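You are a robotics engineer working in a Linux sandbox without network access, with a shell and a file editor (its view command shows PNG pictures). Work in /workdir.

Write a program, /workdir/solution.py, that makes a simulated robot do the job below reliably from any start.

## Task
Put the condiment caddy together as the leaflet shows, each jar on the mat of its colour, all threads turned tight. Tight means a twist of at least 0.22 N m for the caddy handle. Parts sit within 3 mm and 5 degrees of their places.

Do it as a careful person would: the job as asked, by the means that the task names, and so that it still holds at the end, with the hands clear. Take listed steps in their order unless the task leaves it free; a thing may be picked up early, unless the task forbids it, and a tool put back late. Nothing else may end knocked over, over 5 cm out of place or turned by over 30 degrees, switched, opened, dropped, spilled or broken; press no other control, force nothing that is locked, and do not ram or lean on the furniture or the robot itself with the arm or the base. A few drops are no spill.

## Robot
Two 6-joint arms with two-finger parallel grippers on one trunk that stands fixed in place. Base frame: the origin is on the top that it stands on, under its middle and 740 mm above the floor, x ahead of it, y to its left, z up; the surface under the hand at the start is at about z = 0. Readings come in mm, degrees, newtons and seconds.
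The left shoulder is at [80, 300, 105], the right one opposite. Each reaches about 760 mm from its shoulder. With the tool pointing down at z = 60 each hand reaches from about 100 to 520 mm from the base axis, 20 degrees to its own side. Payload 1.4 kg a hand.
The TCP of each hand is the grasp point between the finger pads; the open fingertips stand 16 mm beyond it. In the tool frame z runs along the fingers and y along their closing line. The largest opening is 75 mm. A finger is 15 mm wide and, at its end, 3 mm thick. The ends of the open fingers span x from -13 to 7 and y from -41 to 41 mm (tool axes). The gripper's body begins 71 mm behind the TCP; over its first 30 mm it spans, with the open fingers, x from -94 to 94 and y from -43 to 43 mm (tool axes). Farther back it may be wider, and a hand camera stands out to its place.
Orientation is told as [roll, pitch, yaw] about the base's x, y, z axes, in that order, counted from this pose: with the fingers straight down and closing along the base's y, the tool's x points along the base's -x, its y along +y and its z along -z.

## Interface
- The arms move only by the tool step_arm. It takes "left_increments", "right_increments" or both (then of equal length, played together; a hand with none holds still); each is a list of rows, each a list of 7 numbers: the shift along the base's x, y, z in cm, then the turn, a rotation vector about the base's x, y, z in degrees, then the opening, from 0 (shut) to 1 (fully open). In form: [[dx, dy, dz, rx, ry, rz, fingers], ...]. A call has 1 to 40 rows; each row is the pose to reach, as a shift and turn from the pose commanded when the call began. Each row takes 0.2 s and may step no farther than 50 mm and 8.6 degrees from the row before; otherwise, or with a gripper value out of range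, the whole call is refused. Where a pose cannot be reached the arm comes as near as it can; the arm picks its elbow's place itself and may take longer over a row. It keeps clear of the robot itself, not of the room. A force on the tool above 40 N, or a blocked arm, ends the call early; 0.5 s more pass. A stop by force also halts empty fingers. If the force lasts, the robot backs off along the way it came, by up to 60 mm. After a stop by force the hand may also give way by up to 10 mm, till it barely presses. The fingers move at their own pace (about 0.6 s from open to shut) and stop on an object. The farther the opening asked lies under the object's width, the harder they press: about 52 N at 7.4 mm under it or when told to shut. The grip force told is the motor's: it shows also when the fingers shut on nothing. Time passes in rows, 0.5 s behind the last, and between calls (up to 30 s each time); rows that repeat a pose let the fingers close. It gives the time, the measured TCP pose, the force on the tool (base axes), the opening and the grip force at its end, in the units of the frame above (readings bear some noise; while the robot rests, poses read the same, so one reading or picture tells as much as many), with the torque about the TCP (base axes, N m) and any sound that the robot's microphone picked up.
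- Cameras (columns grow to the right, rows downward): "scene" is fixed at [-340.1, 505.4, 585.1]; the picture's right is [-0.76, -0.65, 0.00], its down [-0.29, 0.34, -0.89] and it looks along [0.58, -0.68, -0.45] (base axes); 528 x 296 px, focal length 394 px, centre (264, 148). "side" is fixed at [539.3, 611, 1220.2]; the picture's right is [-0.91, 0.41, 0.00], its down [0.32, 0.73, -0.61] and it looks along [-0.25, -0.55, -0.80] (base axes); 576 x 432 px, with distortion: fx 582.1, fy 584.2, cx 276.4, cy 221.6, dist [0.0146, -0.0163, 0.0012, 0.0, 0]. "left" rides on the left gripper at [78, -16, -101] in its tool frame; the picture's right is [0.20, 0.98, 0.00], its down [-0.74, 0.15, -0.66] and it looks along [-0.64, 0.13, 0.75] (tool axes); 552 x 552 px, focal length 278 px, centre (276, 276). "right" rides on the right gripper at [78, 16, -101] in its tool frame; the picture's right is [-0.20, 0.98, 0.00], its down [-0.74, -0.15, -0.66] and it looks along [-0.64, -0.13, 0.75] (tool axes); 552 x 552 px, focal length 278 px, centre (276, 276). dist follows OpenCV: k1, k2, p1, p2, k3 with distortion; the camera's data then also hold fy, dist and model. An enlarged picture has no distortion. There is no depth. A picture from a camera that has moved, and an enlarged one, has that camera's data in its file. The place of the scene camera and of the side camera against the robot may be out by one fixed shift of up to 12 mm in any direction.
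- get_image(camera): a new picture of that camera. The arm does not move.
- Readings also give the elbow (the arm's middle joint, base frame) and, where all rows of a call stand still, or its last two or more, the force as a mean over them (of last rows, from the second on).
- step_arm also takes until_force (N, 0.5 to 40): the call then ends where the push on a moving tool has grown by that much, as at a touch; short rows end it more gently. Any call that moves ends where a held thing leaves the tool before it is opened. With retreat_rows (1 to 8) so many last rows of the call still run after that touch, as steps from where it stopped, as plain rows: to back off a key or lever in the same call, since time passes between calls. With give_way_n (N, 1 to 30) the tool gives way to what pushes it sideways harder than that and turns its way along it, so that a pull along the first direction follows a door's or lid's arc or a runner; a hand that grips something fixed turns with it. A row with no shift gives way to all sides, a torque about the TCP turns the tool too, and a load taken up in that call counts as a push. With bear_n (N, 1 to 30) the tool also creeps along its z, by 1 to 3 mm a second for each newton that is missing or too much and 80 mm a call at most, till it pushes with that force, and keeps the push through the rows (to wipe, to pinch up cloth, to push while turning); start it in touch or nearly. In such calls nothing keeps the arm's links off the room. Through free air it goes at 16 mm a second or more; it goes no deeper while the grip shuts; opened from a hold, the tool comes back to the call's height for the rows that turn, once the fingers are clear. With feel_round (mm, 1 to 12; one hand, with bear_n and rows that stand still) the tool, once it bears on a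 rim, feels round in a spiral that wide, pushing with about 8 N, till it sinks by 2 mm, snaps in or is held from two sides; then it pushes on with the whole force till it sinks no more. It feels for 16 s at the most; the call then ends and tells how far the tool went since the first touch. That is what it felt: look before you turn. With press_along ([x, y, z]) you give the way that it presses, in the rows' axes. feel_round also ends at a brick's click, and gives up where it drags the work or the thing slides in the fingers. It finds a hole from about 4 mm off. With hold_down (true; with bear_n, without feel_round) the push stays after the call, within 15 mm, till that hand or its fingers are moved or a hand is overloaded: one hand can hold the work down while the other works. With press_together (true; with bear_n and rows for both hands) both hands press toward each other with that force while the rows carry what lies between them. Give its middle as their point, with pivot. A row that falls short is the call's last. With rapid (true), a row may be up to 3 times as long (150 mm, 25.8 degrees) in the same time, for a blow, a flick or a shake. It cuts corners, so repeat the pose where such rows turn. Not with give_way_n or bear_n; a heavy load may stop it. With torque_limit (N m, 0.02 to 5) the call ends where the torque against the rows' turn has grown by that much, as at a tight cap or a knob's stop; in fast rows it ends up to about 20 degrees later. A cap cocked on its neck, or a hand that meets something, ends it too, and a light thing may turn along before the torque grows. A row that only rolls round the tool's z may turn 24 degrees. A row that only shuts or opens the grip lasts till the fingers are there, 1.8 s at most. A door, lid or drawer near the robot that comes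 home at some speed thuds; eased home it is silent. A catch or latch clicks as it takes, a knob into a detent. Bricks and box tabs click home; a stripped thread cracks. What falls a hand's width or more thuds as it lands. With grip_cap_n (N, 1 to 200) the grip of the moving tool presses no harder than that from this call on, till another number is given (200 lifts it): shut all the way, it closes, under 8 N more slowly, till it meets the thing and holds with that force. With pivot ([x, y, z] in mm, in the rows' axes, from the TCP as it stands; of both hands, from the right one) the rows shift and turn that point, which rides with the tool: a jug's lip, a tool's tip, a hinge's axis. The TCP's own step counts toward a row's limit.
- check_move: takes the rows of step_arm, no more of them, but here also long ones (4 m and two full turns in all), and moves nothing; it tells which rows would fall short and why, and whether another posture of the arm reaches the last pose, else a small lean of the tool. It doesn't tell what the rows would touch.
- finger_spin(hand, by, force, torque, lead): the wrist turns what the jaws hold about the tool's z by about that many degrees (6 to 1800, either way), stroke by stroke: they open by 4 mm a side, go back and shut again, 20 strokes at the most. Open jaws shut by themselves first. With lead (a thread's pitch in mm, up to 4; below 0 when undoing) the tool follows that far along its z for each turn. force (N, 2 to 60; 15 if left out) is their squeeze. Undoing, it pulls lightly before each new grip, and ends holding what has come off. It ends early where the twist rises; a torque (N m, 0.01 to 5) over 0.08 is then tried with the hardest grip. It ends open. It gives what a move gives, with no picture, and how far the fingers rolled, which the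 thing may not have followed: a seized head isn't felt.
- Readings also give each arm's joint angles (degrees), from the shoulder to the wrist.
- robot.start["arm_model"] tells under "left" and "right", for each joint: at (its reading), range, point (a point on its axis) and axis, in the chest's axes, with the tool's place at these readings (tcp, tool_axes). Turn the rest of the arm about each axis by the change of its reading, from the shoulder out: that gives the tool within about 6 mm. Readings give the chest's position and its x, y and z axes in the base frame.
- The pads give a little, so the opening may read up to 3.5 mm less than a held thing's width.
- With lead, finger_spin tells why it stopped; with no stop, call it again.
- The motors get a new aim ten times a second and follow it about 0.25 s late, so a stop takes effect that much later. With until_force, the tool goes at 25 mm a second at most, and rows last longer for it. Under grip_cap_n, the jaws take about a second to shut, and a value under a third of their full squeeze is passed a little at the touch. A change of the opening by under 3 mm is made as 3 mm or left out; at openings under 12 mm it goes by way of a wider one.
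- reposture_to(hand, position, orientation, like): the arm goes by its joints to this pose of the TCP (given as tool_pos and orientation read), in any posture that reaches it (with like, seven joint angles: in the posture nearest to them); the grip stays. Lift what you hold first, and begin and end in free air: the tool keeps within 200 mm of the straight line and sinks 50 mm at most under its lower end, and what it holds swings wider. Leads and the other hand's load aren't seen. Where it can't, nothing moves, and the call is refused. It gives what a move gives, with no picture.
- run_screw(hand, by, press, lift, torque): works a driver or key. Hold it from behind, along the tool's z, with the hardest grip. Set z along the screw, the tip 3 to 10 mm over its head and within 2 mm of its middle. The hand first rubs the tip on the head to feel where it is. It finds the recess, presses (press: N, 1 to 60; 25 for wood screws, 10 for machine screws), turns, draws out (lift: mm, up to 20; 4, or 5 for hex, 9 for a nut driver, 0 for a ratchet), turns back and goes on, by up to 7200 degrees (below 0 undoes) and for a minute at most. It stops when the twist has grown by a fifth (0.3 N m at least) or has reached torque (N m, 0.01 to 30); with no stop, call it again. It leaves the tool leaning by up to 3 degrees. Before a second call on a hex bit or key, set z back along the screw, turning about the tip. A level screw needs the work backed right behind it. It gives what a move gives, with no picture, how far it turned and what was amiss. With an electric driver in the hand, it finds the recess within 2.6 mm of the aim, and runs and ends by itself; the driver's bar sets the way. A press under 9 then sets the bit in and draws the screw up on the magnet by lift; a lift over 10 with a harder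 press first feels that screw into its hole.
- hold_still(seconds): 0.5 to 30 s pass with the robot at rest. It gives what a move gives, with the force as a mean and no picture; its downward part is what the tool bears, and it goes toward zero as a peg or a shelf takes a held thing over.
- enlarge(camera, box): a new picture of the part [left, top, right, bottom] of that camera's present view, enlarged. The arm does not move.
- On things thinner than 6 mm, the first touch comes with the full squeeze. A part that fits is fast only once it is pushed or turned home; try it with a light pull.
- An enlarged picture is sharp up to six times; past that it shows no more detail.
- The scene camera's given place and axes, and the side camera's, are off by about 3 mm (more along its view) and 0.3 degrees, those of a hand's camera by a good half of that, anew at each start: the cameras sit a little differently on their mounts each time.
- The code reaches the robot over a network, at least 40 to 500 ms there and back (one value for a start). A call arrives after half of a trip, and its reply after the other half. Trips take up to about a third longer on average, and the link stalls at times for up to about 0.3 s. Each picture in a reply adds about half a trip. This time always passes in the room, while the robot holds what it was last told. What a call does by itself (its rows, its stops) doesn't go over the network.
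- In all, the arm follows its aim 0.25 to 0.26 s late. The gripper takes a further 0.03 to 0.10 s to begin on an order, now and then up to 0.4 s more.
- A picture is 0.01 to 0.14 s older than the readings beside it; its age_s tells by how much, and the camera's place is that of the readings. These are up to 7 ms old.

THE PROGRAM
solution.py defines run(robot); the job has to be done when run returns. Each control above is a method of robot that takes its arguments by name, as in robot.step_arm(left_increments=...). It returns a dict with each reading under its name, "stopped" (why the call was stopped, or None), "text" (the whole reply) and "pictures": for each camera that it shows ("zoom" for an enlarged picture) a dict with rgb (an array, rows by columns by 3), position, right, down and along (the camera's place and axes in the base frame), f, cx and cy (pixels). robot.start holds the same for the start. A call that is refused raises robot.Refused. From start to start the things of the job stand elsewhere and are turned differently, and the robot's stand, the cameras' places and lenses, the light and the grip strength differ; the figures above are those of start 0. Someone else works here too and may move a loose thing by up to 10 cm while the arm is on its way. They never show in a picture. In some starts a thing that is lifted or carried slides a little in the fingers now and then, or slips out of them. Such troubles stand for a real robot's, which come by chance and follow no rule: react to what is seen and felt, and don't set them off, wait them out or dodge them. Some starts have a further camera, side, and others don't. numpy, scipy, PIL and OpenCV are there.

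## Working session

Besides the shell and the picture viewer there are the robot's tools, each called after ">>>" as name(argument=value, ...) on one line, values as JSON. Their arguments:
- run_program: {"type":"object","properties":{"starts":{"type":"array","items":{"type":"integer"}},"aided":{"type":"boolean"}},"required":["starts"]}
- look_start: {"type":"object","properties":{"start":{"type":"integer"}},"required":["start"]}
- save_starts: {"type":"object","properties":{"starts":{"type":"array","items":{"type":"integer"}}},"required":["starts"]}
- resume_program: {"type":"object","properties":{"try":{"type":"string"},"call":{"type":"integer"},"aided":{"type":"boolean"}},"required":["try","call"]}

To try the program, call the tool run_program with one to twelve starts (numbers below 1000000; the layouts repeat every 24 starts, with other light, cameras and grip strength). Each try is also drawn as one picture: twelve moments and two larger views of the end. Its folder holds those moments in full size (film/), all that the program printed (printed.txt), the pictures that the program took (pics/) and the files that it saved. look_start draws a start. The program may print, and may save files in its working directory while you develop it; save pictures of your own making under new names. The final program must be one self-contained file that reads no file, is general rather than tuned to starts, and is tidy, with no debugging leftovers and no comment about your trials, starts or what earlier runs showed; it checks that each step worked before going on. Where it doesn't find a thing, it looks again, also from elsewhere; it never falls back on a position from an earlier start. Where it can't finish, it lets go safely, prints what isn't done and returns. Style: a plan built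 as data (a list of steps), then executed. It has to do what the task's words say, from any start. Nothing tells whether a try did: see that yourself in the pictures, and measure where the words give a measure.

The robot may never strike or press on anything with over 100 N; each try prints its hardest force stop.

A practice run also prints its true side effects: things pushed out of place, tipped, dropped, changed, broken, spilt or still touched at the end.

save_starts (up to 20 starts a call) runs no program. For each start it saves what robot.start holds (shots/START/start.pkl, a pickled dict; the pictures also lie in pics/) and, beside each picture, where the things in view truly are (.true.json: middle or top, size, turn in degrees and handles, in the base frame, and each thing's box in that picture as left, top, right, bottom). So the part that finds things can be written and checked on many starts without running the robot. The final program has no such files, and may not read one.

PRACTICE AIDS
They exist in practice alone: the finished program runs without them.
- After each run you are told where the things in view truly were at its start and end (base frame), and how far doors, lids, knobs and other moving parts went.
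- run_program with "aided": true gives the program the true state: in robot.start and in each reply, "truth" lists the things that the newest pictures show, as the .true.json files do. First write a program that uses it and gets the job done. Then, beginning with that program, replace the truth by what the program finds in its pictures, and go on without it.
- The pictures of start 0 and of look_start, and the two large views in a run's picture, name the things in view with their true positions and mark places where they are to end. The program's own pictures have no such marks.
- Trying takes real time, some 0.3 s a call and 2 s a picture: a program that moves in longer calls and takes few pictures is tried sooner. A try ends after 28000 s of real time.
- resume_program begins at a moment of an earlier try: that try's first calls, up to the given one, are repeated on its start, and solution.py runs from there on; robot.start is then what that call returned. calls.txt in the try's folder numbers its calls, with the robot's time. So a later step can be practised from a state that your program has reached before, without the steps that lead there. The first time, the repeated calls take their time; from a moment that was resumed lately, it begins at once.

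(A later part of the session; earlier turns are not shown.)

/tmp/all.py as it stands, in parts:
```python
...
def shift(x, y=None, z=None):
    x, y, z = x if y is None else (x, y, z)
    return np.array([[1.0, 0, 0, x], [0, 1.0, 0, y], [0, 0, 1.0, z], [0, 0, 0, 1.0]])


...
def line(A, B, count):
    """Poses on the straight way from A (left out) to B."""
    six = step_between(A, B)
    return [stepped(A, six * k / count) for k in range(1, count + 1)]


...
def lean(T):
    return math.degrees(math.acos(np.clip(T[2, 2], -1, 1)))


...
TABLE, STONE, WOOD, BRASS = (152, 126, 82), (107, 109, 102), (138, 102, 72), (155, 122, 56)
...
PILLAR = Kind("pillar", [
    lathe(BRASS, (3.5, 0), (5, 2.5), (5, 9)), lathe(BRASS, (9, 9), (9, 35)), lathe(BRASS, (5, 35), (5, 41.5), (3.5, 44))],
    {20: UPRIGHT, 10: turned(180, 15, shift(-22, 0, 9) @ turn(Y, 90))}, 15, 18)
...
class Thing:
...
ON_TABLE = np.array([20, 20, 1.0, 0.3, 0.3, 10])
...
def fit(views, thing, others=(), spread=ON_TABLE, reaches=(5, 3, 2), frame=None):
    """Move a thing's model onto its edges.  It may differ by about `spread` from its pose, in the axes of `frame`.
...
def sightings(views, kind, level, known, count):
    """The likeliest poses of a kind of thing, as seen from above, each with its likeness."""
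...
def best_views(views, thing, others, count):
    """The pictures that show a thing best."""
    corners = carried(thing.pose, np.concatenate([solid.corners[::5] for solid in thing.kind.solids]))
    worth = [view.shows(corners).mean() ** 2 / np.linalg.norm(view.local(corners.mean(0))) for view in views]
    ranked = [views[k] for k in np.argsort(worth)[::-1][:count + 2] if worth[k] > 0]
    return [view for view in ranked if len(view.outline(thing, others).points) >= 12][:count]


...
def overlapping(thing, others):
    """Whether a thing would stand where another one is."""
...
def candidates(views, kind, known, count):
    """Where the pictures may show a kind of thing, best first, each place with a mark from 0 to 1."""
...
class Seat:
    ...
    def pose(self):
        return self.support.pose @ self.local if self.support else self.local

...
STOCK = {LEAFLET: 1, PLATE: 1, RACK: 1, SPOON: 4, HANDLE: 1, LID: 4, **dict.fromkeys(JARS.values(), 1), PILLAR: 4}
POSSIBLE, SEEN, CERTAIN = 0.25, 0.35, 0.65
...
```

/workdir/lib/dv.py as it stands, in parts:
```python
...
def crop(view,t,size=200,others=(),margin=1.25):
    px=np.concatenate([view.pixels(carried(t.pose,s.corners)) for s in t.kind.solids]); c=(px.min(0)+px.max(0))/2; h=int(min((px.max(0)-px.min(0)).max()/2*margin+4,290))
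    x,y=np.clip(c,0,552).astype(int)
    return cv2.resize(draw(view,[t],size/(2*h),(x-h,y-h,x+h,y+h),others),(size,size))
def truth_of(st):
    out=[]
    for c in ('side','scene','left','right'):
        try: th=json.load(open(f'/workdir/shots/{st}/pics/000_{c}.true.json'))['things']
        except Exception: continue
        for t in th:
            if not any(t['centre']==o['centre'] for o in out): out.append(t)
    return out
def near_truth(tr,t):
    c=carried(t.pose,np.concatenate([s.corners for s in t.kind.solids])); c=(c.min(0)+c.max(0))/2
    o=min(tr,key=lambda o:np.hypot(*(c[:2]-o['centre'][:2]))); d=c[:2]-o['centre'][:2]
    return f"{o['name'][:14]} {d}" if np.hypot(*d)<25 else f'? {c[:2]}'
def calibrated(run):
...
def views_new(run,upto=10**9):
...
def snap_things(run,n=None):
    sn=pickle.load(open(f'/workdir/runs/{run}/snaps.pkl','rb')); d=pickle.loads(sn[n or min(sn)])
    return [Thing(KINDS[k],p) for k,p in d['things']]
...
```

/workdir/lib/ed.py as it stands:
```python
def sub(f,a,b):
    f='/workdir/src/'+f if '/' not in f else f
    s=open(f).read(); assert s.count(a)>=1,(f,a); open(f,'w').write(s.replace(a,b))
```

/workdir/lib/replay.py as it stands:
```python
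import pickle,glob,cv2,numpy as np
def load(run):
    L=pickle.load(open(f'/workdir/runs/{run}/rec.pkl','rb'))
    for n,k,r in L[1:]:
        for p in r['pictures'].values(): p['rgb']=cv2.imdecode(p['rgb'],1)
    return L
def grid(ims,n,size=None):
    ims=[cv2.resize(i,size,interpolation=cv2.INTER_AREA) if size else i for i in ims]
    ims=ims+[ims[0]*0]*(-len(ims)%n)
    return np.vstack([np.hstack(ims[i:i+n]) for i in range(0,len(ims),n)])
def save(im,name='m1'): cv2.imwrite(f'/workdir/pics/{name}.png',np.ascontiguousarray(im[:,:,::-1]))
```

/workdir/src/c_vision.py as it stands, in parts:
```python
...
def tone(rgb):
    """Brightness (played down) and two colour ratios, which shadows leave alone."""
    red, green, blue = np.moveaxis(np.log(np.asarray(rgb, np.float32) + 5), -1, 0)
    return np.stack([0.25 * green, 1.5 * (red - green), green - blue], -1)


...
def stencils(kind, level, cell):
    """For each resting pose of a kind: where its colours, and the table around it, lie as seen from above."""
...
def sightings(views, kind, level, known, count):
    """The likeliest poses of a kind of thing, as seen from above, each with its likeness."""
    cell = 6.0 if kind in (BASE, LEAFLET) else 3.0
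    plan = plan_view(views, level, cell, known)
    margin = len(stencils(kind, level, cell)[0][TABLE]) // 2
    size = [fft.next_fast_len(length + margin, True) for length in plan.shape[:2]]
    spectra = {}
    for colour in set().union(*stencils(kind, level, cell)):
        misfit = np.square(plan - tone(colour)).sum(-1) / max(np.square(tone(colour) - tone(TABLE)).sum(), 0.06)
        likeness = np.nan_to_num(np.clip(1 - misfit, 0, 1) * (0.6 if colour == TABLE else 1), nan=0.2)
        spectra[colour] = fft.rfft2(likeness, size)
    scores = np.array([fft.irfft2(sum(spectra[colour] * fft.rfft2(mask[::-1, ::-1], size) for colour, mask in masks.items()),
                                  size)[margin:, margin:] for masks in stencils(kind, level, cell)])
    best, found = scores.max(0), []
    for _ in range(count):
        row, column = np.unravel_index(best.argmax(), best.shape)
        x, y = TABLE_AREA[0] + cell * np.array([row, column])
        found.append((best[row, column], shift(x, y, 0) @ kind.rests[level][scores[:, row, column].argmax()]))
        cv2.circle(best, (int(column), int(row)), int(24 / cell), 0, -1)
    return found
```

```bash
cd /workdir && cat > /tmp/a.py <<'E'
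import sys; sys.path.insert(0,'/workdir/lib')
from dv import *
arms,V,L=views_new('014_start8',70)
T=snap_things('014_start8'); V=V[:32]
known=[t for t in T if t.kind is not PILLAR]
print([(round(float(l),2),p[:2,3].round().tolist()) for l,p in sightings(V,PILLAR,20,known,20)])
t=Thing(PILLAR,shift(490,-251,0)); B=best_views(V,t,known,6)
print([round(fit([v],t,known,ON_TABLE).quality,2) for v in B])
t0=time.time(); c=candidates(V,PILLAR,known,12); print(time.time()-t0)
for m,x in c[:8]: print('%.2f'%m,x.pose[:3,3],round(lean(x.pose)))
save(grid([crop(v,t,260,known,4) for v in B],6))
E
timeout 300 python3 /tmp/a.py
```

```text
[(0.58, [499.0, -494.0]), (0.54, [226.0, -461.0]), (0.5, [295.0, -422.0]), (0.47, [319.0, -416.0]), (0.46, [667.0, -530.0]), (0.46, [613.0, 196.0]), (0.46, [568.0, -482.0]), (0.46, [613.0, 250.0]), (0.46, [31.0, -176.0]), (0.46, [421.0, 382.0]), (0.46, [616.0, 361.0]), (0.45, [193.0, 496.0]), (0.45, [112.0, -572.0]), (0.45, [382.0, -578.0]), (0.45, [415.0, -623.0]), (0.45, [451.0, -299.0]), (0.45, [64.0, -497.0]), (0.45, [97.0, 82.0]), (0.45, [646.0, 436.0]), (0.45, [385.0, 307.0])]
[0.95, 0.92, 1.0, 0.95, 0.96, 0.99]
13.202970266342163
0.84 [ 493.8 -494.5   -0.3] 0
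0.79 [ 282.4 -420.6    7.9] 90
0.72 [ 226.2 -467.1    0.1] 0
0.42 [ 517.1 -265.4    8.4] 90
0.31 [ 513.7 -513.6    8.9] 90
0.30 [ 222.2 -495.     9.1] 90
0.28 [ 317.3 -418.2   -0.1] 0
0.28 [ 299.  -420.9   -0.3] 0
```

View /workdir/pics/m1.png

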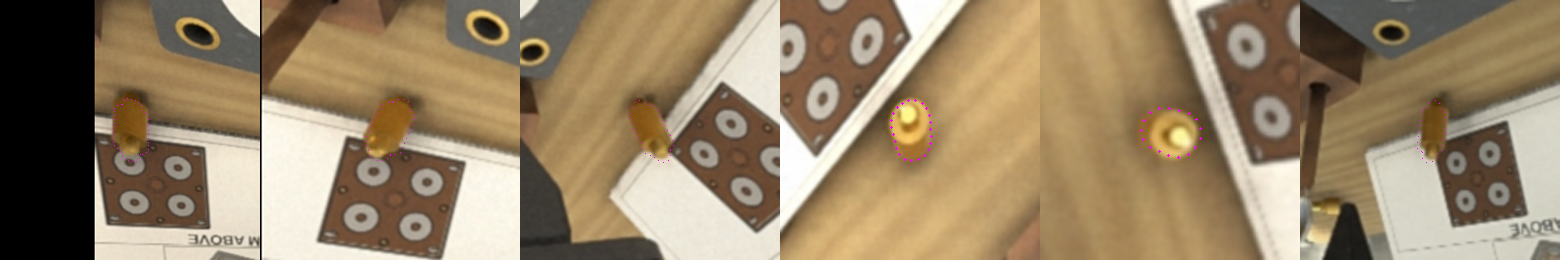

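```bash
cd /workdir && python3 - <<'E'
import sys; sys.path.insert(0,'lib')
from ed import sub
sub('c_vision.py','''    spectra = {}
    for colour in set().union(*stencils(kind, level, cell)):
        misfit = np.square(plan - tone(colour)).sum(-1) / max(np.square(tone(colour) - tone(TABLE)).sum(), 0.06)
        likeness = np.nan_to_num(np.clip(1 - misfit, 0, 1) * (0.6 if colour == TABLE else 1), nan=0.2)
        spectra[colour] = fft.rfft2(likeness, size)
''','''    likeness = {}
    for colour in set().union(*stencils(kind, level, cell)) - {TABLE}:
        misfit = np.square(plan - tone(colour)).sum(-1) / max(np.square(tone(colour) - tone(TABLE)).sum(), 0.06)
        likeness[colour] = np.clip(1 - misfit, 0, 1)
    likeness[TABLE] = 0.6 * (1 - np.max(list(likeness.values()), axis=0))
    spectra = {colour: fft.rfft2(np.nan_to_num(each, nan=0.2), size) for colour, each in likeness.items()}
''')
E
cat > lib/stock.py <<'E'
import sys; sys.path.insert(0,'/workdir/lib')
from dv import *
def get(run):
    if int(run[:3])<14:
        arms,V,base=calibrated(run); return V,base
    sn=pickle.load(open(f'/workdir/runs/{run}/snaps.pkl','rb')); arms,V,L=views_new(run,min(sn)); return V[:32],snap_things(run)[0]
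for run in sys.argv[1:]:
    V,base=get(run); st=int(run.split('start')[1])%24; tr=truth_of(st) if st<12 else []; things=[base]; t0=time.time(); out=[]
    for kind in STOCK:
        n=0; line=[]
        for m,t in candidates(V,kind,things,STOCK[kind]):
            if overlapping(t,things): continue
            if n<STOCK[kind] and m>POSSIBLE: things.append(t); n+=1; line.append('%.2f%s'%(m,'' if '?' not in near_truth(tr,t) else '?'))
            else: line.append('(%.2f)'%m); break
        out.append(kind.name[:5]+' '+' '.join(line)+(' MISSING' if n<STOCK[kind] else ''))
    print(run,len(V),'%.0fs'%(time.time()-t0),' | '.join(out),flush=True)
E
(timeout 500 python3 lib/stock.py 014_start8 014_start0 014_start3 > /tmp/o1 2>&1 &) ; timeout 500 python3 lib/stock.py 011_start7 011_start8 011_start0; sleep 8; cat /tmp/o1
```

```text
011_start7 20 39s leafl 0.45? (0.11) | ring  0.58 | rack 0.61? | spoon 1.03 0.94 0.89 0.84 (0.24) | handl 0.70? (0.22) | lid 0.92 0.89 0.69 0.68? (0.37) | green 0.61? | brown 0.47 (0.32) | red j 0.49 | white 0.74 (0.07) | pilla 0.81 0.80 0.80 0.76 (0.14)
011_start8 20 32s leafl 0.62? | ring  0.75 | rack 0.83 | spoon 0.95 0.93 0.83 0.82 (0.21) | handl 0.80? (0.20) | lid 0.90 0.87 0.70 0.66? (0.23) | green 0.62? (0.04) | brown 0.65 | red j 0.68 | white 0.82 (0.07) | pilla 0.91 0.87 0.71 0.52
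011_start0 20 27s leafl 0.50? | ring  0.78 | rack 0.84 | spoon 1.03 0.96 0.94 0.92 (0.24) | handl 0.64? (0.16) | lid 0.92 0.88 0.84 0.83? (0.36) | green 0.44? (0.23) | brown 0.55 (0.19) | red j 0.55 (0.19) | white 0.73 (0.05) | pilla 0.71 0.71 0.64 0.60 (0.15)
014_start8 32 44s leafl 0.63? | ring  0.76 | rack 0.80 | spoon 0.95 0.91 0.83 0.82 (0.18) | handl 0.79? (0.10) | lid 0.92 0.90 0.76? 0.63 (0.24) | green 0.58? (0.04) | brown 0.57 | red j 0.54 | white 0.65 (0.09) | pilla 0.84 0.82 0.82 0.73
014_start0 32 39s leafl 0.49? | ring  0.78 | rack 0.70? | spoon 1.11 0.90 0.89 0.84 (0.21) | handl 0.62? (0.13) | lid 0.92 0.87 0.86 0.78? (0.21) | green 0.45? (0.20) | brown 0.62 (0.15) | red j 0.57 (0.15) | white 0.72 (0.10) | pilla 0.78 0.76 0.73 0.65 (0.10)
```

```bash
cd /workdir && ls && wc -l src/*.py dev/*.py lib/*.py && cat build.sh
```

```text
__pycache__
bak
build.sh
cal1.py
cal2.py
cal3.py
dev
exp.py
lib
pics
runs
shots
solution.py
src
start0
tr.py
  181 src/a_geometry.py
  148 src/b_things.py
  280 src/c_vision.py
  133 src/d_arm.py
   92 src/e_survey.py
  250 src/f_planning.py
  191 src/g_bench.py
  191 src/h_job.py
   99 dev/rec.py
   15 dev/survey.py
    8 dev/t1.py
    9 dev/t2.py
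   43 dev/t3.py
   33 lib/dims.py
  100 lib/dv.py
    3 lib/ed.py
   18 lib/fric.py
   44 lib/kin.py
   25 lib/meas.py
   23 lib/mv.py
   26 lib/offplan.py
   11 lib/replay.py
   16 lib/stock.py
    8 lib/tt.py
   71 lib/vis0.py
 2018 total
#!/bin/bash
cd /workdir; cat src/*.py > solution.py; if [ -n "$1" ]; then cat dev/rec.py "$@" >> solution.py; fi; python3 -m py_compile solution.py
```

```bash
cd /workdir && cat src/a_geometry.py src/b_things.py
```

```text
"""Assemble the condiment caddy as its leaflet shows.

The hand cameras survey the table, both arms are calibrated on the caddy's base, and then PLAN is
carried out step by step.  Every part is located by fitting its edges in a picture: before it is
taken, while it is held and after it has been put down.  Units are mm, degrees and newtons.
"""
import functools
import itertools
import math
from dataclasses import dataclass, replace

import cv2
import numpy as np
from scipy import fft
from scipy.optimize import least_squares
from scipy.spatial import ConvexHull

# ---------------------------------------------------------------- poses (4 x 4 matrices)

X, Y, Z = np.eye(3)
FINGERS_DOWN = np.diag([-1.0, 1.0, -1.0, 1.0])


class Trouble(Exception):
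    """An action did not work out."""


def shift(x, y=None, z=None):
    x, y, z = x if y is None else (x, y, z)
    return np.array([[1.0, 0, 0, x], [0, 1.0, 0, y], [0, 0, 1.0, z], [0, 0, 0, 1.0]])


def turn(axis, degrees=1.0):
    """A turn about an axis, by so many degrees times the axis' length."""
    x, y, z = axis.tolist()
    length = math.hypot(x, y, z) or 1e-12
    x, y, z, angle = x / length, y / length, z / length, math.radians(degrees * length)
    c, s, v = math.cos(angle), math.sin(angle), 1 - math.cos(angle)
    return np.array([[c + x * x * v, x * y * v - z * s, x * z * v + y * s, 0.0],
                     [x * y * v + z * s, c + y * y * v, y * z * v - x * s, 0.0],
                     [x * z * v - y * s, y * z * v + x * s, c + z * z * v, 0.0], [0.0, 0.0, 0.0, 1.0]])


def nudge(six):
    """The pose that a shift and a rotation vector describe."""
    T = turn(six[3:])
    T[:3, 3] = six[:3]
    return T


def rotation_vector(R):
    axis = np.array([R[2, 1] - R[1, 2], R[0, 2] - R[2, 0], R[1, 0] - R[0, 1]]) / 2
    sine = np.linalg.norm(axis)
    return axis * math.degrees(math.atan2(sine, (R.trace() - 1) / 2)) / max(sine, 1e-12)


def as_six(T):
    return np.concatenate([T[:3, 3], rotation_vector(T[:3, :3])])


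def inverse(T):
    return np.linalg.inv(T)


def carried(T, points):
    return np.asarray(points, float) @ T[:3, :3].T + T[:3, 3]


def step_between(A, B):
    """Shift and rotation vector, in the base's axes, that lead from pose A to pose B."""
    return np.concatenate([B[:3, 3] - A[:3, 3], rotation_vector(B[:3, :3] @ A[:3, :3].T)])


def stepped(T, six):
    """The pose that a shift and a turn about its own origin, both in the base's axes, make of T."""
    result = turn(six[3:]) @ T
    result[:3, 3] = T[:3, 3] + six[:3]
    return result


def line(A, B, count):
    """Poses on the straight way from A (left out) to B."""
    six = step_between(A, B)
    return [stepped(A, six * k / count) for k in range(1, count + 1)]


def raised(T, height):
    return shift(0, 0, height) @ T


def standing(x, y, z=0.0, yaw=0.0):
    return shift(x, y, z) @ turn(Z, yaw)


def tool_pose(point, yaw, tilt):
    """Tool at a point, its camera looking toward yaw, its fingers tilted forward from straight down."""
    return shift(point) @ turn(Z, yaw) @ turn(Y, -tilt) @ FINGERS_DOWN


def heading(vector):
    return math.degrees(math.atan2(vector[1], vector[0]))


def lean(T):
    return math.degrees(math.acos(np.clip(T[2, 2], -1, 1)))


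def wrapped(angle, period=360):
    return (angle + period / 2) % period - period / 2


def apart(A, B):
    """Level distance between two poses."""
    return math.hypot(*(A[:2, 3] - B[:2, 3]))


def unit(vectors):
    return vectors / np.maximum(np.linalg.norm(vectors, axis=-1, keepdims=True), 1e-9)


# ---------------------------------------------------------------- the arms' build

SIDES = {"left": 1, "right": -1}
SHOULDER_OUT, UPPER_ARM, FOREARM, ELBOW_ZERO, WRIST = 20.0, 264.0, 252.2, 13.76, 73.94
WRIST_TO_TCP = np.array([44.0, 0.0, 166.4])
JOINT_LOW = np.array([-140.0, -60.0, 25.0, -88.0, -88.0, -118.0])
JOINT_HIGH = np.array([140.0, 110.0, 170.0, 88.0, 88.0, 118.0])
FULL_OPENING = 75.0
HOME = np.array([0.0, 25.0, 76.0, 80.0, 0.0, 0.0])


def arm_root(side):
    return np.array([60.0, 300.0 * side, 105.2])


def slack(q):
    """How far the joints are from the ends of their ranges."""
    return np.minimum(q - JOINT_LOW, JOINT_HIGH - q).min()


def forward(side, q):
    """Tool pose for the joints: swing, shoulder, elbow, wrist pitch, wrist yaw, roll."""
    upper, fore, wrist = np.radians([q[1], q[1] + q[2] - ELBOW_ZERO, q[1] + q[2] + q[3]])
    out = SHOULDER_OUT + UPPER_ARM * math.sin(upper) + FOREARM * math.sin(fore) + WRIST * math.sin(wrist)
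    up = UPPER_ARM * math.cos(upper) + FOREARM * math.cos(fore) + WRIST * math.cos(wrist)
    return (shift(arm_root(side)) @ turn(Z, q[0]) @ shift(out, 0, up) @ turn(Y, math.degrees(wrist))
            @ turn(X, q[4]) @ turn(Z, q[5]) @ shift(WRIST_TO_TCP))


def backward(side, T):
    """Joints for a tool pose, or None where the arm is too short."""
    centre = T[:3, 3] - T[:3, :3] @ WRIST_TO_TCP - arm_root(side)
    swing = heading(centre)
    R = turn(Z, -swing)[:3, :3] @ T[:3, :3]
    pitch = math.atan2(R[0, 2], R[2, 2])
    out = math.hypot(centre[0], centre[1]) - SHOULDER_OUT - WRIST * math.sin(pitch)
    up = centre[2] - WRIST * math.cos(pitch)
    cosine = (out ** 2 + up ** 2 - UPPER_ARM ** 2 - FOREARM ** 2) / (2 * UPPER_ARM * FOREARM)
    if abs(cosine) > 1:
        return None
    bend = math.acos(cosine)
    shoulder = math.atan2(out, up) - math.atan2(FOREARM * math.sin(bend), UPPER_ARM + FOREARM * cosine)
    q = np.degrees([0, shoulder, bend, pitch - shoulder - bend, -math.asin(R[1, 2]), math.atan2(R[1, 0], R[1, 1])])
    return wrapped(q + [swing, 0, ELBOW_ZERO, -ELBOW_ZERO, 0, 0])


# An arm's errors: joint zeros (6), sag per N m (3), shift of its foot (3), seat of its camera (6).
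ERROR_MEAN = np.r_[np.zeros(6), 0.04, 0.08, 0.25, np.zeros(9)]
ERROR_SPREAD = np.r_[0.6, 0.6, 0.8, 3, 3, 3, 0.015, 0.08, 0.15, 20, 20, 20, 1.2, 1.2, 1.2, 0.15, 0.15, 0.15]


def joint_errors(errors, q):
    """How far the joints truly are from their readings: by their zeros, and by the torque of the arm's weight."""
    wrist = 1.3 * math.sin(math.radians(q[1] + q[2] + q[3]))
    elbow = wrist + 4.8 * math.sin(math.radians(q[1] + q[2] - ELBOW_ZERO))
    shoulder = elbow + 8.1 * math.sin(math.radians(q[1]))
    return errors[:6] + [0, errors[6] * shoulder, errors[7] * elbow, errors[8] * wrist, 0, 0]


def true_tool(side, errors, q):
    return shift(errors[9:12]) @ forward(side, q + joint_errors(errors, q))


# ---------------------------------------------------------------- what the things look like

TABLE, STONE, WOOD, BRASS = (152, 126, 82), (107, 109, 102), (138, 102, 72), (155, 122, 56)
GOLD, DARK, WHITE, STEEL, GLASS = (190, 166, 98), (42, 33, 24), (220, 218, 207), (130, 127, 120), (120, 112, 100)
WALNUT = (98, 64, 42)
MATS = {"green": ((-44, 44), (104, 174, 72)), "brown": ((44, 44), (155, 103, 62)),
        "red": ((-44, -44), (196, 68, 54)), "white": ((44, -44), WHITE)}
CONTENTS = {"green": (144, 164, 84), "brown": (128, 84, 58), "red": (165, 64, 51), "white": (220, 217, 200)}
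SIDE_SOCKETS = [(82, 0), (0, 82), (0, -82), (-82, 0)]
CORNER_SOCKETS = [(82, 82), (82, -82), (-82, 82), (-82, -82)]
RACK_HOLES = [shift(-90 + 42 * k, y, 8) for y in (24, -24) for k in range(4)]
BASE_TOP, ROD_TOP, PLATE_SEAT, PLATE_TOP, RACK_TOP = 22.0, 83.0, 48.0, 7.0, 28.0


class Solid:
    """A convex piece of a thing.  Without a colour it is an obstacle that pictures do not show."""

    def __init__(self, corners, colour=None, bores=()):
        self.corners, self.colour, self.bores = np.array(corners, float), colour, bores
        self.planes = np.unique(ConvexHull(self.corners).equations.round(5), axis=0)
        self.middle = (self.corners.min(0) + self.corners.max(0)) / 2
        self.half = self.corners.max(0) - self.middle
        self.flat = self.half[2] < 0.5
        self.radius = np.linalg.norm(self.corners - self.middle, axis=1).max()

    def distance(self, points):
        return (points @ self.planes[:, :3].T + self.planes[:, 3]).max(-1)

    def hit(self, eye, rays):
        """How far each ray from the eye goes before it meets the piece."""
        depth = np.full(len(rays), np.inf)
        offset = self.middle - eye
        near = np.flatnonzero(offset @ offset - (rays @ offset) ** 2 < self.radius ** 2)
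        rays = rays[near]
        speed = rays @ self.planes[:, :3].T + 1e-12
        reach = -(self.planes[:, :3] @ eye + self.planes[:, 3]) / speed
        enter = np.where(speed < 0, reach, 0).max(1)
        leave = np.where(speed > 0, reach, 1e5).min(1)
        met = enter < leave
        for x, y, radius in self.bores:
            ends = eye[:2] + rays[:, :2] * np.array([enter, leave])[..., None]
            met &= np.linalg.norm(ends - (x, y), axis=-1).max(0) > radius
        depth[near[met]] = enter[met]
        return depth


def circle(radius, z, at=(0, 0), count=32):
    angles = np.arange(count) * 2 * math.pi / count
    return np.c_[at[0] + radius * np.cos(angles), at[1] + radius * np.sin(angles), np.full(count, z)]


def lathe(colour, *profile, at=(0, 0)):
    """A round piece, given by (radius, height) pairs."""
    return Solid(np.concatenate([circle(radius, z, at) for radius, z in profile]), colour)


def spot(colour, radius, z, at):
    return lathe(colour, (radius, z - 0.1), (radius, z), at=at)


def block(colour, xs, ys, zs, bores=()):
    return Solid(list(itertools.product(xs, ys, zs)), colour, bores)


def capsule(start, end, radius):
    ball = radius * 1.1 * unit(np.array([p for p in itertools.product((-1, 0, 1), repeat=3) if any(p)]))
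    return Solid(np.r_[ball + start, ball + end])


ROUND = 15


def turned(span, step, rest=np.eye(4)):
    return [turn(Z, yaw) @ rest for yaw in range(0, span, step)]


@dataclass(eq=False)
class Kind:
    """A sort of thing."""
    name: str
    solids: list
    rests: dict         # the poses in which it can rest on the table, by the height at which they show best
    grip: float = 0.0   # how far down on it the fingertips reach
    width: float = 0.0  # how wide it is there
    spin: int = ROUND   # a turn by this angle about its axis changes nothing
    faces: tuple = (0,)  # the yaws from which it sits well in the fingers


UPRIGHT = [np.eye(4)]
BASE = Kind("base", [
    block(STONE, (-100, 100), (-100, 100), (0, BASE_TOP)),
    *[spot(colour, 29.1, BASE_TOP + 0.3, at) for at, colour in MATS.values()],
    *[spot(GOLD, 9.6, BASE_TOP + 0.2, at) for at in SIDE_SOCKETS + CORNER_SOCKETS],
    *[spot(DARK, 6.45, BASE_TOP + 0.3, at) for at in SIDE_SOCKETS + CORNER_SOCKETS],
    lathe(BRASS, (4, BASE_TOP), (4, ROD_TOP))], {BASE_TOP: turned(360, 10)}, spin=360)
PLATE = Kind("ring plate", [
    block(WOOD, (-94.3, 94.3), (-94.3, 94.3), (0, PLATE_TOP),
          [(*at, 27.45) for at, _ in MATS.values()] + [(*at, 6.5) for at in SIDE_SOCKETS + CORNER_SOCKETS]),
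    lathe(GOLD, (11.5, PLATE_TOP), (11.5, 23)), spot(DARK, 5, 23.1, (0, 0))],
    {PLATE_TOP: turned(90, 6)}, 9, 23, 90, (0, 22.5, 45, 67.5))
RACK = Kind("rack", [
    block(WOOD, (-112, 112), (-42, 42), (0, RACK_TOP)), spot(DARK, 13, RACK_TOP + 0.1, (88, 0)),
    *[spot(DARK, 7, RACK_TOP + 0.1, hole[:2, 3]) for hole in RACK_HOLES]], {RACK_TOP: turned(360, 6)}, spin=360)
LEAFLET = Kind("leaflet", [Solid([(x, y, z) for y in (-210, 210) for x, z in ((-100, 0), (0, 280), (100, 0))], WHITE)],
               {0: turned(180, 6)}, spin=180)
PILLAR = Kind("pillar", [
    lathe(BRASS, (3.5, 0), (5, 2.5), (5, 9)), lathe(BRASS, (9, 9), (9, 35)), lathe(BRASS, (5, 35), (5, 41.5), (3.5, 44))],
    {20: UPRIGHT, 10: turned(180, 15, shift(-22, 0, 9) @ turn(Y, 90))}, 15, 18)
LID = Kind("lid", [
    lathe(WHITE, (18, 0), (21.5, 3), (21.5, 6.5)), lathe(WHITE, (26.5, 6.5), (26.5, 8.7), (8, 14)),
    lathe(WOOD, (6, 14), (8, 17), (8, 28), (6, 30))], {12: UPRIGHT}, 16, 16)
JARS = {name: Kind(name + " jar", [lathe(GLASS, (26.2, 0.7), (26.2, 22)), lathe(colour, (23.3, 22), (23.3, 54)),
                                   lathe(None, (26, 0), (26, 70))], {50: UPRIGHT}, 43, 52)
        for name, colour in CONTENTS.items()}
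HANDLE = Kind("handle", [
    lathe(BRASS, (11.5, 0), (11.5, 18), (6, 26)), lathe(BRASS, (6, 26), (6, 88)),
    lathe(WOOD, (14, 88), (17, 91), (17, 111), (14, 114))],
    {14: turned(360, 10, shift(-57, 0, 11.5) @ turn(Y, 86.6)), 110: UPRIGHT}, 88, 34)
SPOON = Kind("spoon", [
    lathe(WALNUT, (3.5, 0), (5, 2), (5, 83), (3.5, 85)),
    Solid([(10.8 * x, y, 105 + 15.5 * z) for size, y in ((1, -1), (0.85, 2), (0.5, 4.5)) for x, z, _ in circle(size, 0, count=20)],
          STEEL)], {5: turned(360, 10, shift(-60, 0, 5) @ turn(Y, 90))}, 88, 22, 360, (90, 270))
TRUNK = Kind("trunk", [
    lathe(None, (52, 0), (50, 110)), capsule((0, 0, 100), (-100, 0, 700), 30),
    *[block(None, (24, 100), (y - 102, y + 102), (0, 12)) for y in (-300, 300)],
    *[lathe(None, (48, 0), (48, 140), at=(60, y)) for y in (-300, 300)]], {})


@dataclass(eq=False)
class Thing:
    kind: Kind
    pose: np.ndarray

    def pieces(self):
        return [(self.pose, solid) for solid in self.kind.solids]


@functools.lru_cache(None)
def hand_solids(width, side):
    """Fingers, palm, wrist and camera, in the tool's frame."""
    section = [(16, -5, 7, 3), (-9, -25, 7, 10), (-35, -45, 8, 17), (-54, -95, 7, 23)]
    fingers = [Solid([(x, sign * (width / 2 + y), z) for z, back, front, thick in pair
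                      for x in (back, front) for y in (0, thick)])
               for sign in (-1, 1) for pair in zip(section, section[1:])]
    return (*fingers, block(None, (-92, 0), (-44, 44), (-86, -58)), lathe(None, (30, -170), (30, -86), at=(-44, 0)),
            block(None, (64, 100), (-16 * side - 16, -16 * side + 16), (-130, -98)))
```

```bash
cd /workdir && cat src/d_arm.py
```

```text
# ---------------------------------------------------------------- one arm with its camera

FRICTION_LAG = np.array([0.2, 0.2, 0.26, 0.26, 0.14, 0.14])
GENTLE = 12.0


class Arm:
    """Poses that go in and out are true ones; joints are as the motors read them."""

    def __init__(self, robot, name):
        self.robot, self.name, self.side = robot, name, SIDES[name]
        self.errors = ERROR_MEAN.copy()
        self.drag = np.zeros(6)
        self.load = None
        self.hold = np.eye(4)
        self.failures = []
        self.read(robot.start)
        self.opening = self.width

    def read(self, reply):
        roll, pitch, yaw = reply[self.name + "_orientation"]
        self.reading = (shift(reply[self.name + "_tool_pos"]) @ turn(Z, yaw) @ turn(Y, pitch) @ turn(X, roll)
                        @ FINGERS_DOWN)
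        q = backward(self.side, self.reading)
        self.q = self.q if q is None else q
        self.width = reply[self.name + "_grip_width"]
        self.force = np.array(reply[self.name + "_contact_force"])
        self.torque = np.array(reply[self.name + "_wrist_torque"])
        if self.load:
            self.load.pose = self.tool @ self.hold

    def tool_at(self, q):
        return true_tool(self.side, self.errors, q)

    @property
    def tool(self):
        return self.tool_at(self.q)

    def solve(self, T, margin=1.0):
        """Joints that bring the tool to a pose, or None if they are not within their ranges."""
        q = backward(self.side, shift(-self.errors[9:12]) @ T)
        if q is None:
            return None
        q = q - joint_errors(self.errors, q)
        return q if slack(q) > margin else None

    def solve_leaning(self, T, most=30):
        """Like solve, but the fingers may lean away from the arm's foot, which lets the hand go higher."""
        away = heading(T[:3, 3] - T[:3, :3] @ WRIST_TO_TCP - arm_root(self.side))
        leaning = np.r_[0, 0, 0, -turn(Z, away)[:3, 1]]
        for extra in range(0, most + 1, 2):
            q = self.solve(stepped(T, extra * leaning), 2.0)
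            if q is not None:
                return q
        return None

    def play(self, joints, openings=None, **options):
        """Run through postures, one a row.  Returns whether a stop that was asked for has ended that early."""
        openings = [self.opening] * len(joints) if openings is None else openings
        origin, drag, aims = self.reading, self.drag, []
        for before, q in zip([self.q, *joints], joints):
            drag = np.clip(drag + 0.7 * (q - before), -FRICTION_LAG, FRICTION_LAG)
            aims.append(q + drag - self.drag)
        self.drag = drag
        for first in range(0, len(joints), 40):
            poses = [forward(self.side, q) for q in aims[first:first + 40]]
            rows = [[*(step_between(origin, T) * [0.1, 0.1, 0.1, 1, 1, 1]).tolist(), float(opening) / FULL_OPENING]
                    for T, opening in zip(poses, openings[first:])]
            try:
                reply = self.robot.step_arm(**{self.name + "_increments": rows}, **options)
            except self.robot.Refused as refusal:
                raise Trouble(f"the {self.name} arm refused a move: {refusal}")
            self.read(reply)
            self.opening = rows[-1][6] * FULL_OPENING
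            if reply["stopped"] and options:
                return True
            if reply["stopped"]:
                raise Trouble(f"the {self.name} arm was stopped: {reply['stopped']}")
            origin = poses[-1]
        return False

    def sweep(self, postures, pace=40.0, **options):
        """Go through postures, easing in and out, at up to pace mm a row."""
        way = np.array([self.q, *postures])
        fine = np.concatenate([way[:1]] + [np.linspace(a, b, 9)[1:] for a, b in zip(way, way[1:])])
        poses = [forward(self.side, q) for q in fine]
        steps = np.array([step_between(A, B) for A, B in zip(poses, poses[1:])])
        rows = np.maximum(np.linalg.norm(steps[:, :3], axis=1) / pace, np.linalg.norm(steps[:, 3:], axis=1) / 7.5)
        rows = np.r_[0, np.cumsum(rows + 1e-6)]
        k = np.arange(1, math.ceil(rows[-1]) + 3)
        marks = np.cumsum(np.minimum(np.minimum(k, k[::-1]), 3))
        marks = marks * rows[-1] / marks[-1]
        return self.play(np.array([np.interp(marks, rows, joint) for joint in fine.T]).T, **options)

    def straight(self, goal):
        """Postures on the straight way of the tool to a pose."""
        postures = [self.solve(T, 0.3) for T in line(self.tool, goal, 4)]
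        if any(q is None for q in postures):
            raise Trouble(f"the {self.name} arm cannot reach a pose on its way")
        return postures

    def slide(self, goal, pace=12.0, **options):
        return self.sweep(self.straight(goal), pace, **options)

    def glide(self, poses):
        """Go through those of some poses that can be reached, leaning where need be."""
        postures = [q for q in map(self.solve_leaning, poses) if q is not None]
        if postures:
            self.sweep(postures, 15)

    def rise(self, height):
        self.glide([raised(self.tool, part) for part in np.linspace(0, height, 5)[1:]])

    def lower(self, goal, press=0.0):
        """Go down to a pose, and aim `press` below it.  Returns how far short of the pose the tool stays."""
        self.slide(raised(goal, -press), 5, until_force=GENTLE)
        return self.tool[2, 3] - goal[2, 3]

    def settle(self, goal, within=0.7):
        """Correct what the joints' friction leaves over."""
        for _ in range(4):
            if np.linalg.norm(step_between(self.tool, goal)[:3] * [1, 1, 0.4]) < within:
                return
            self.play(self.straight(goal)[-1:] * 2)

    def grip(self, opening, **options):
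        self.play([self.q] * 2, [opening] * 2, **options)
        self.drag = self.drag / 2

    def look(self):
        return View(self, self.robot.get_image(camera=self.name)["pictures"][self.name])
```

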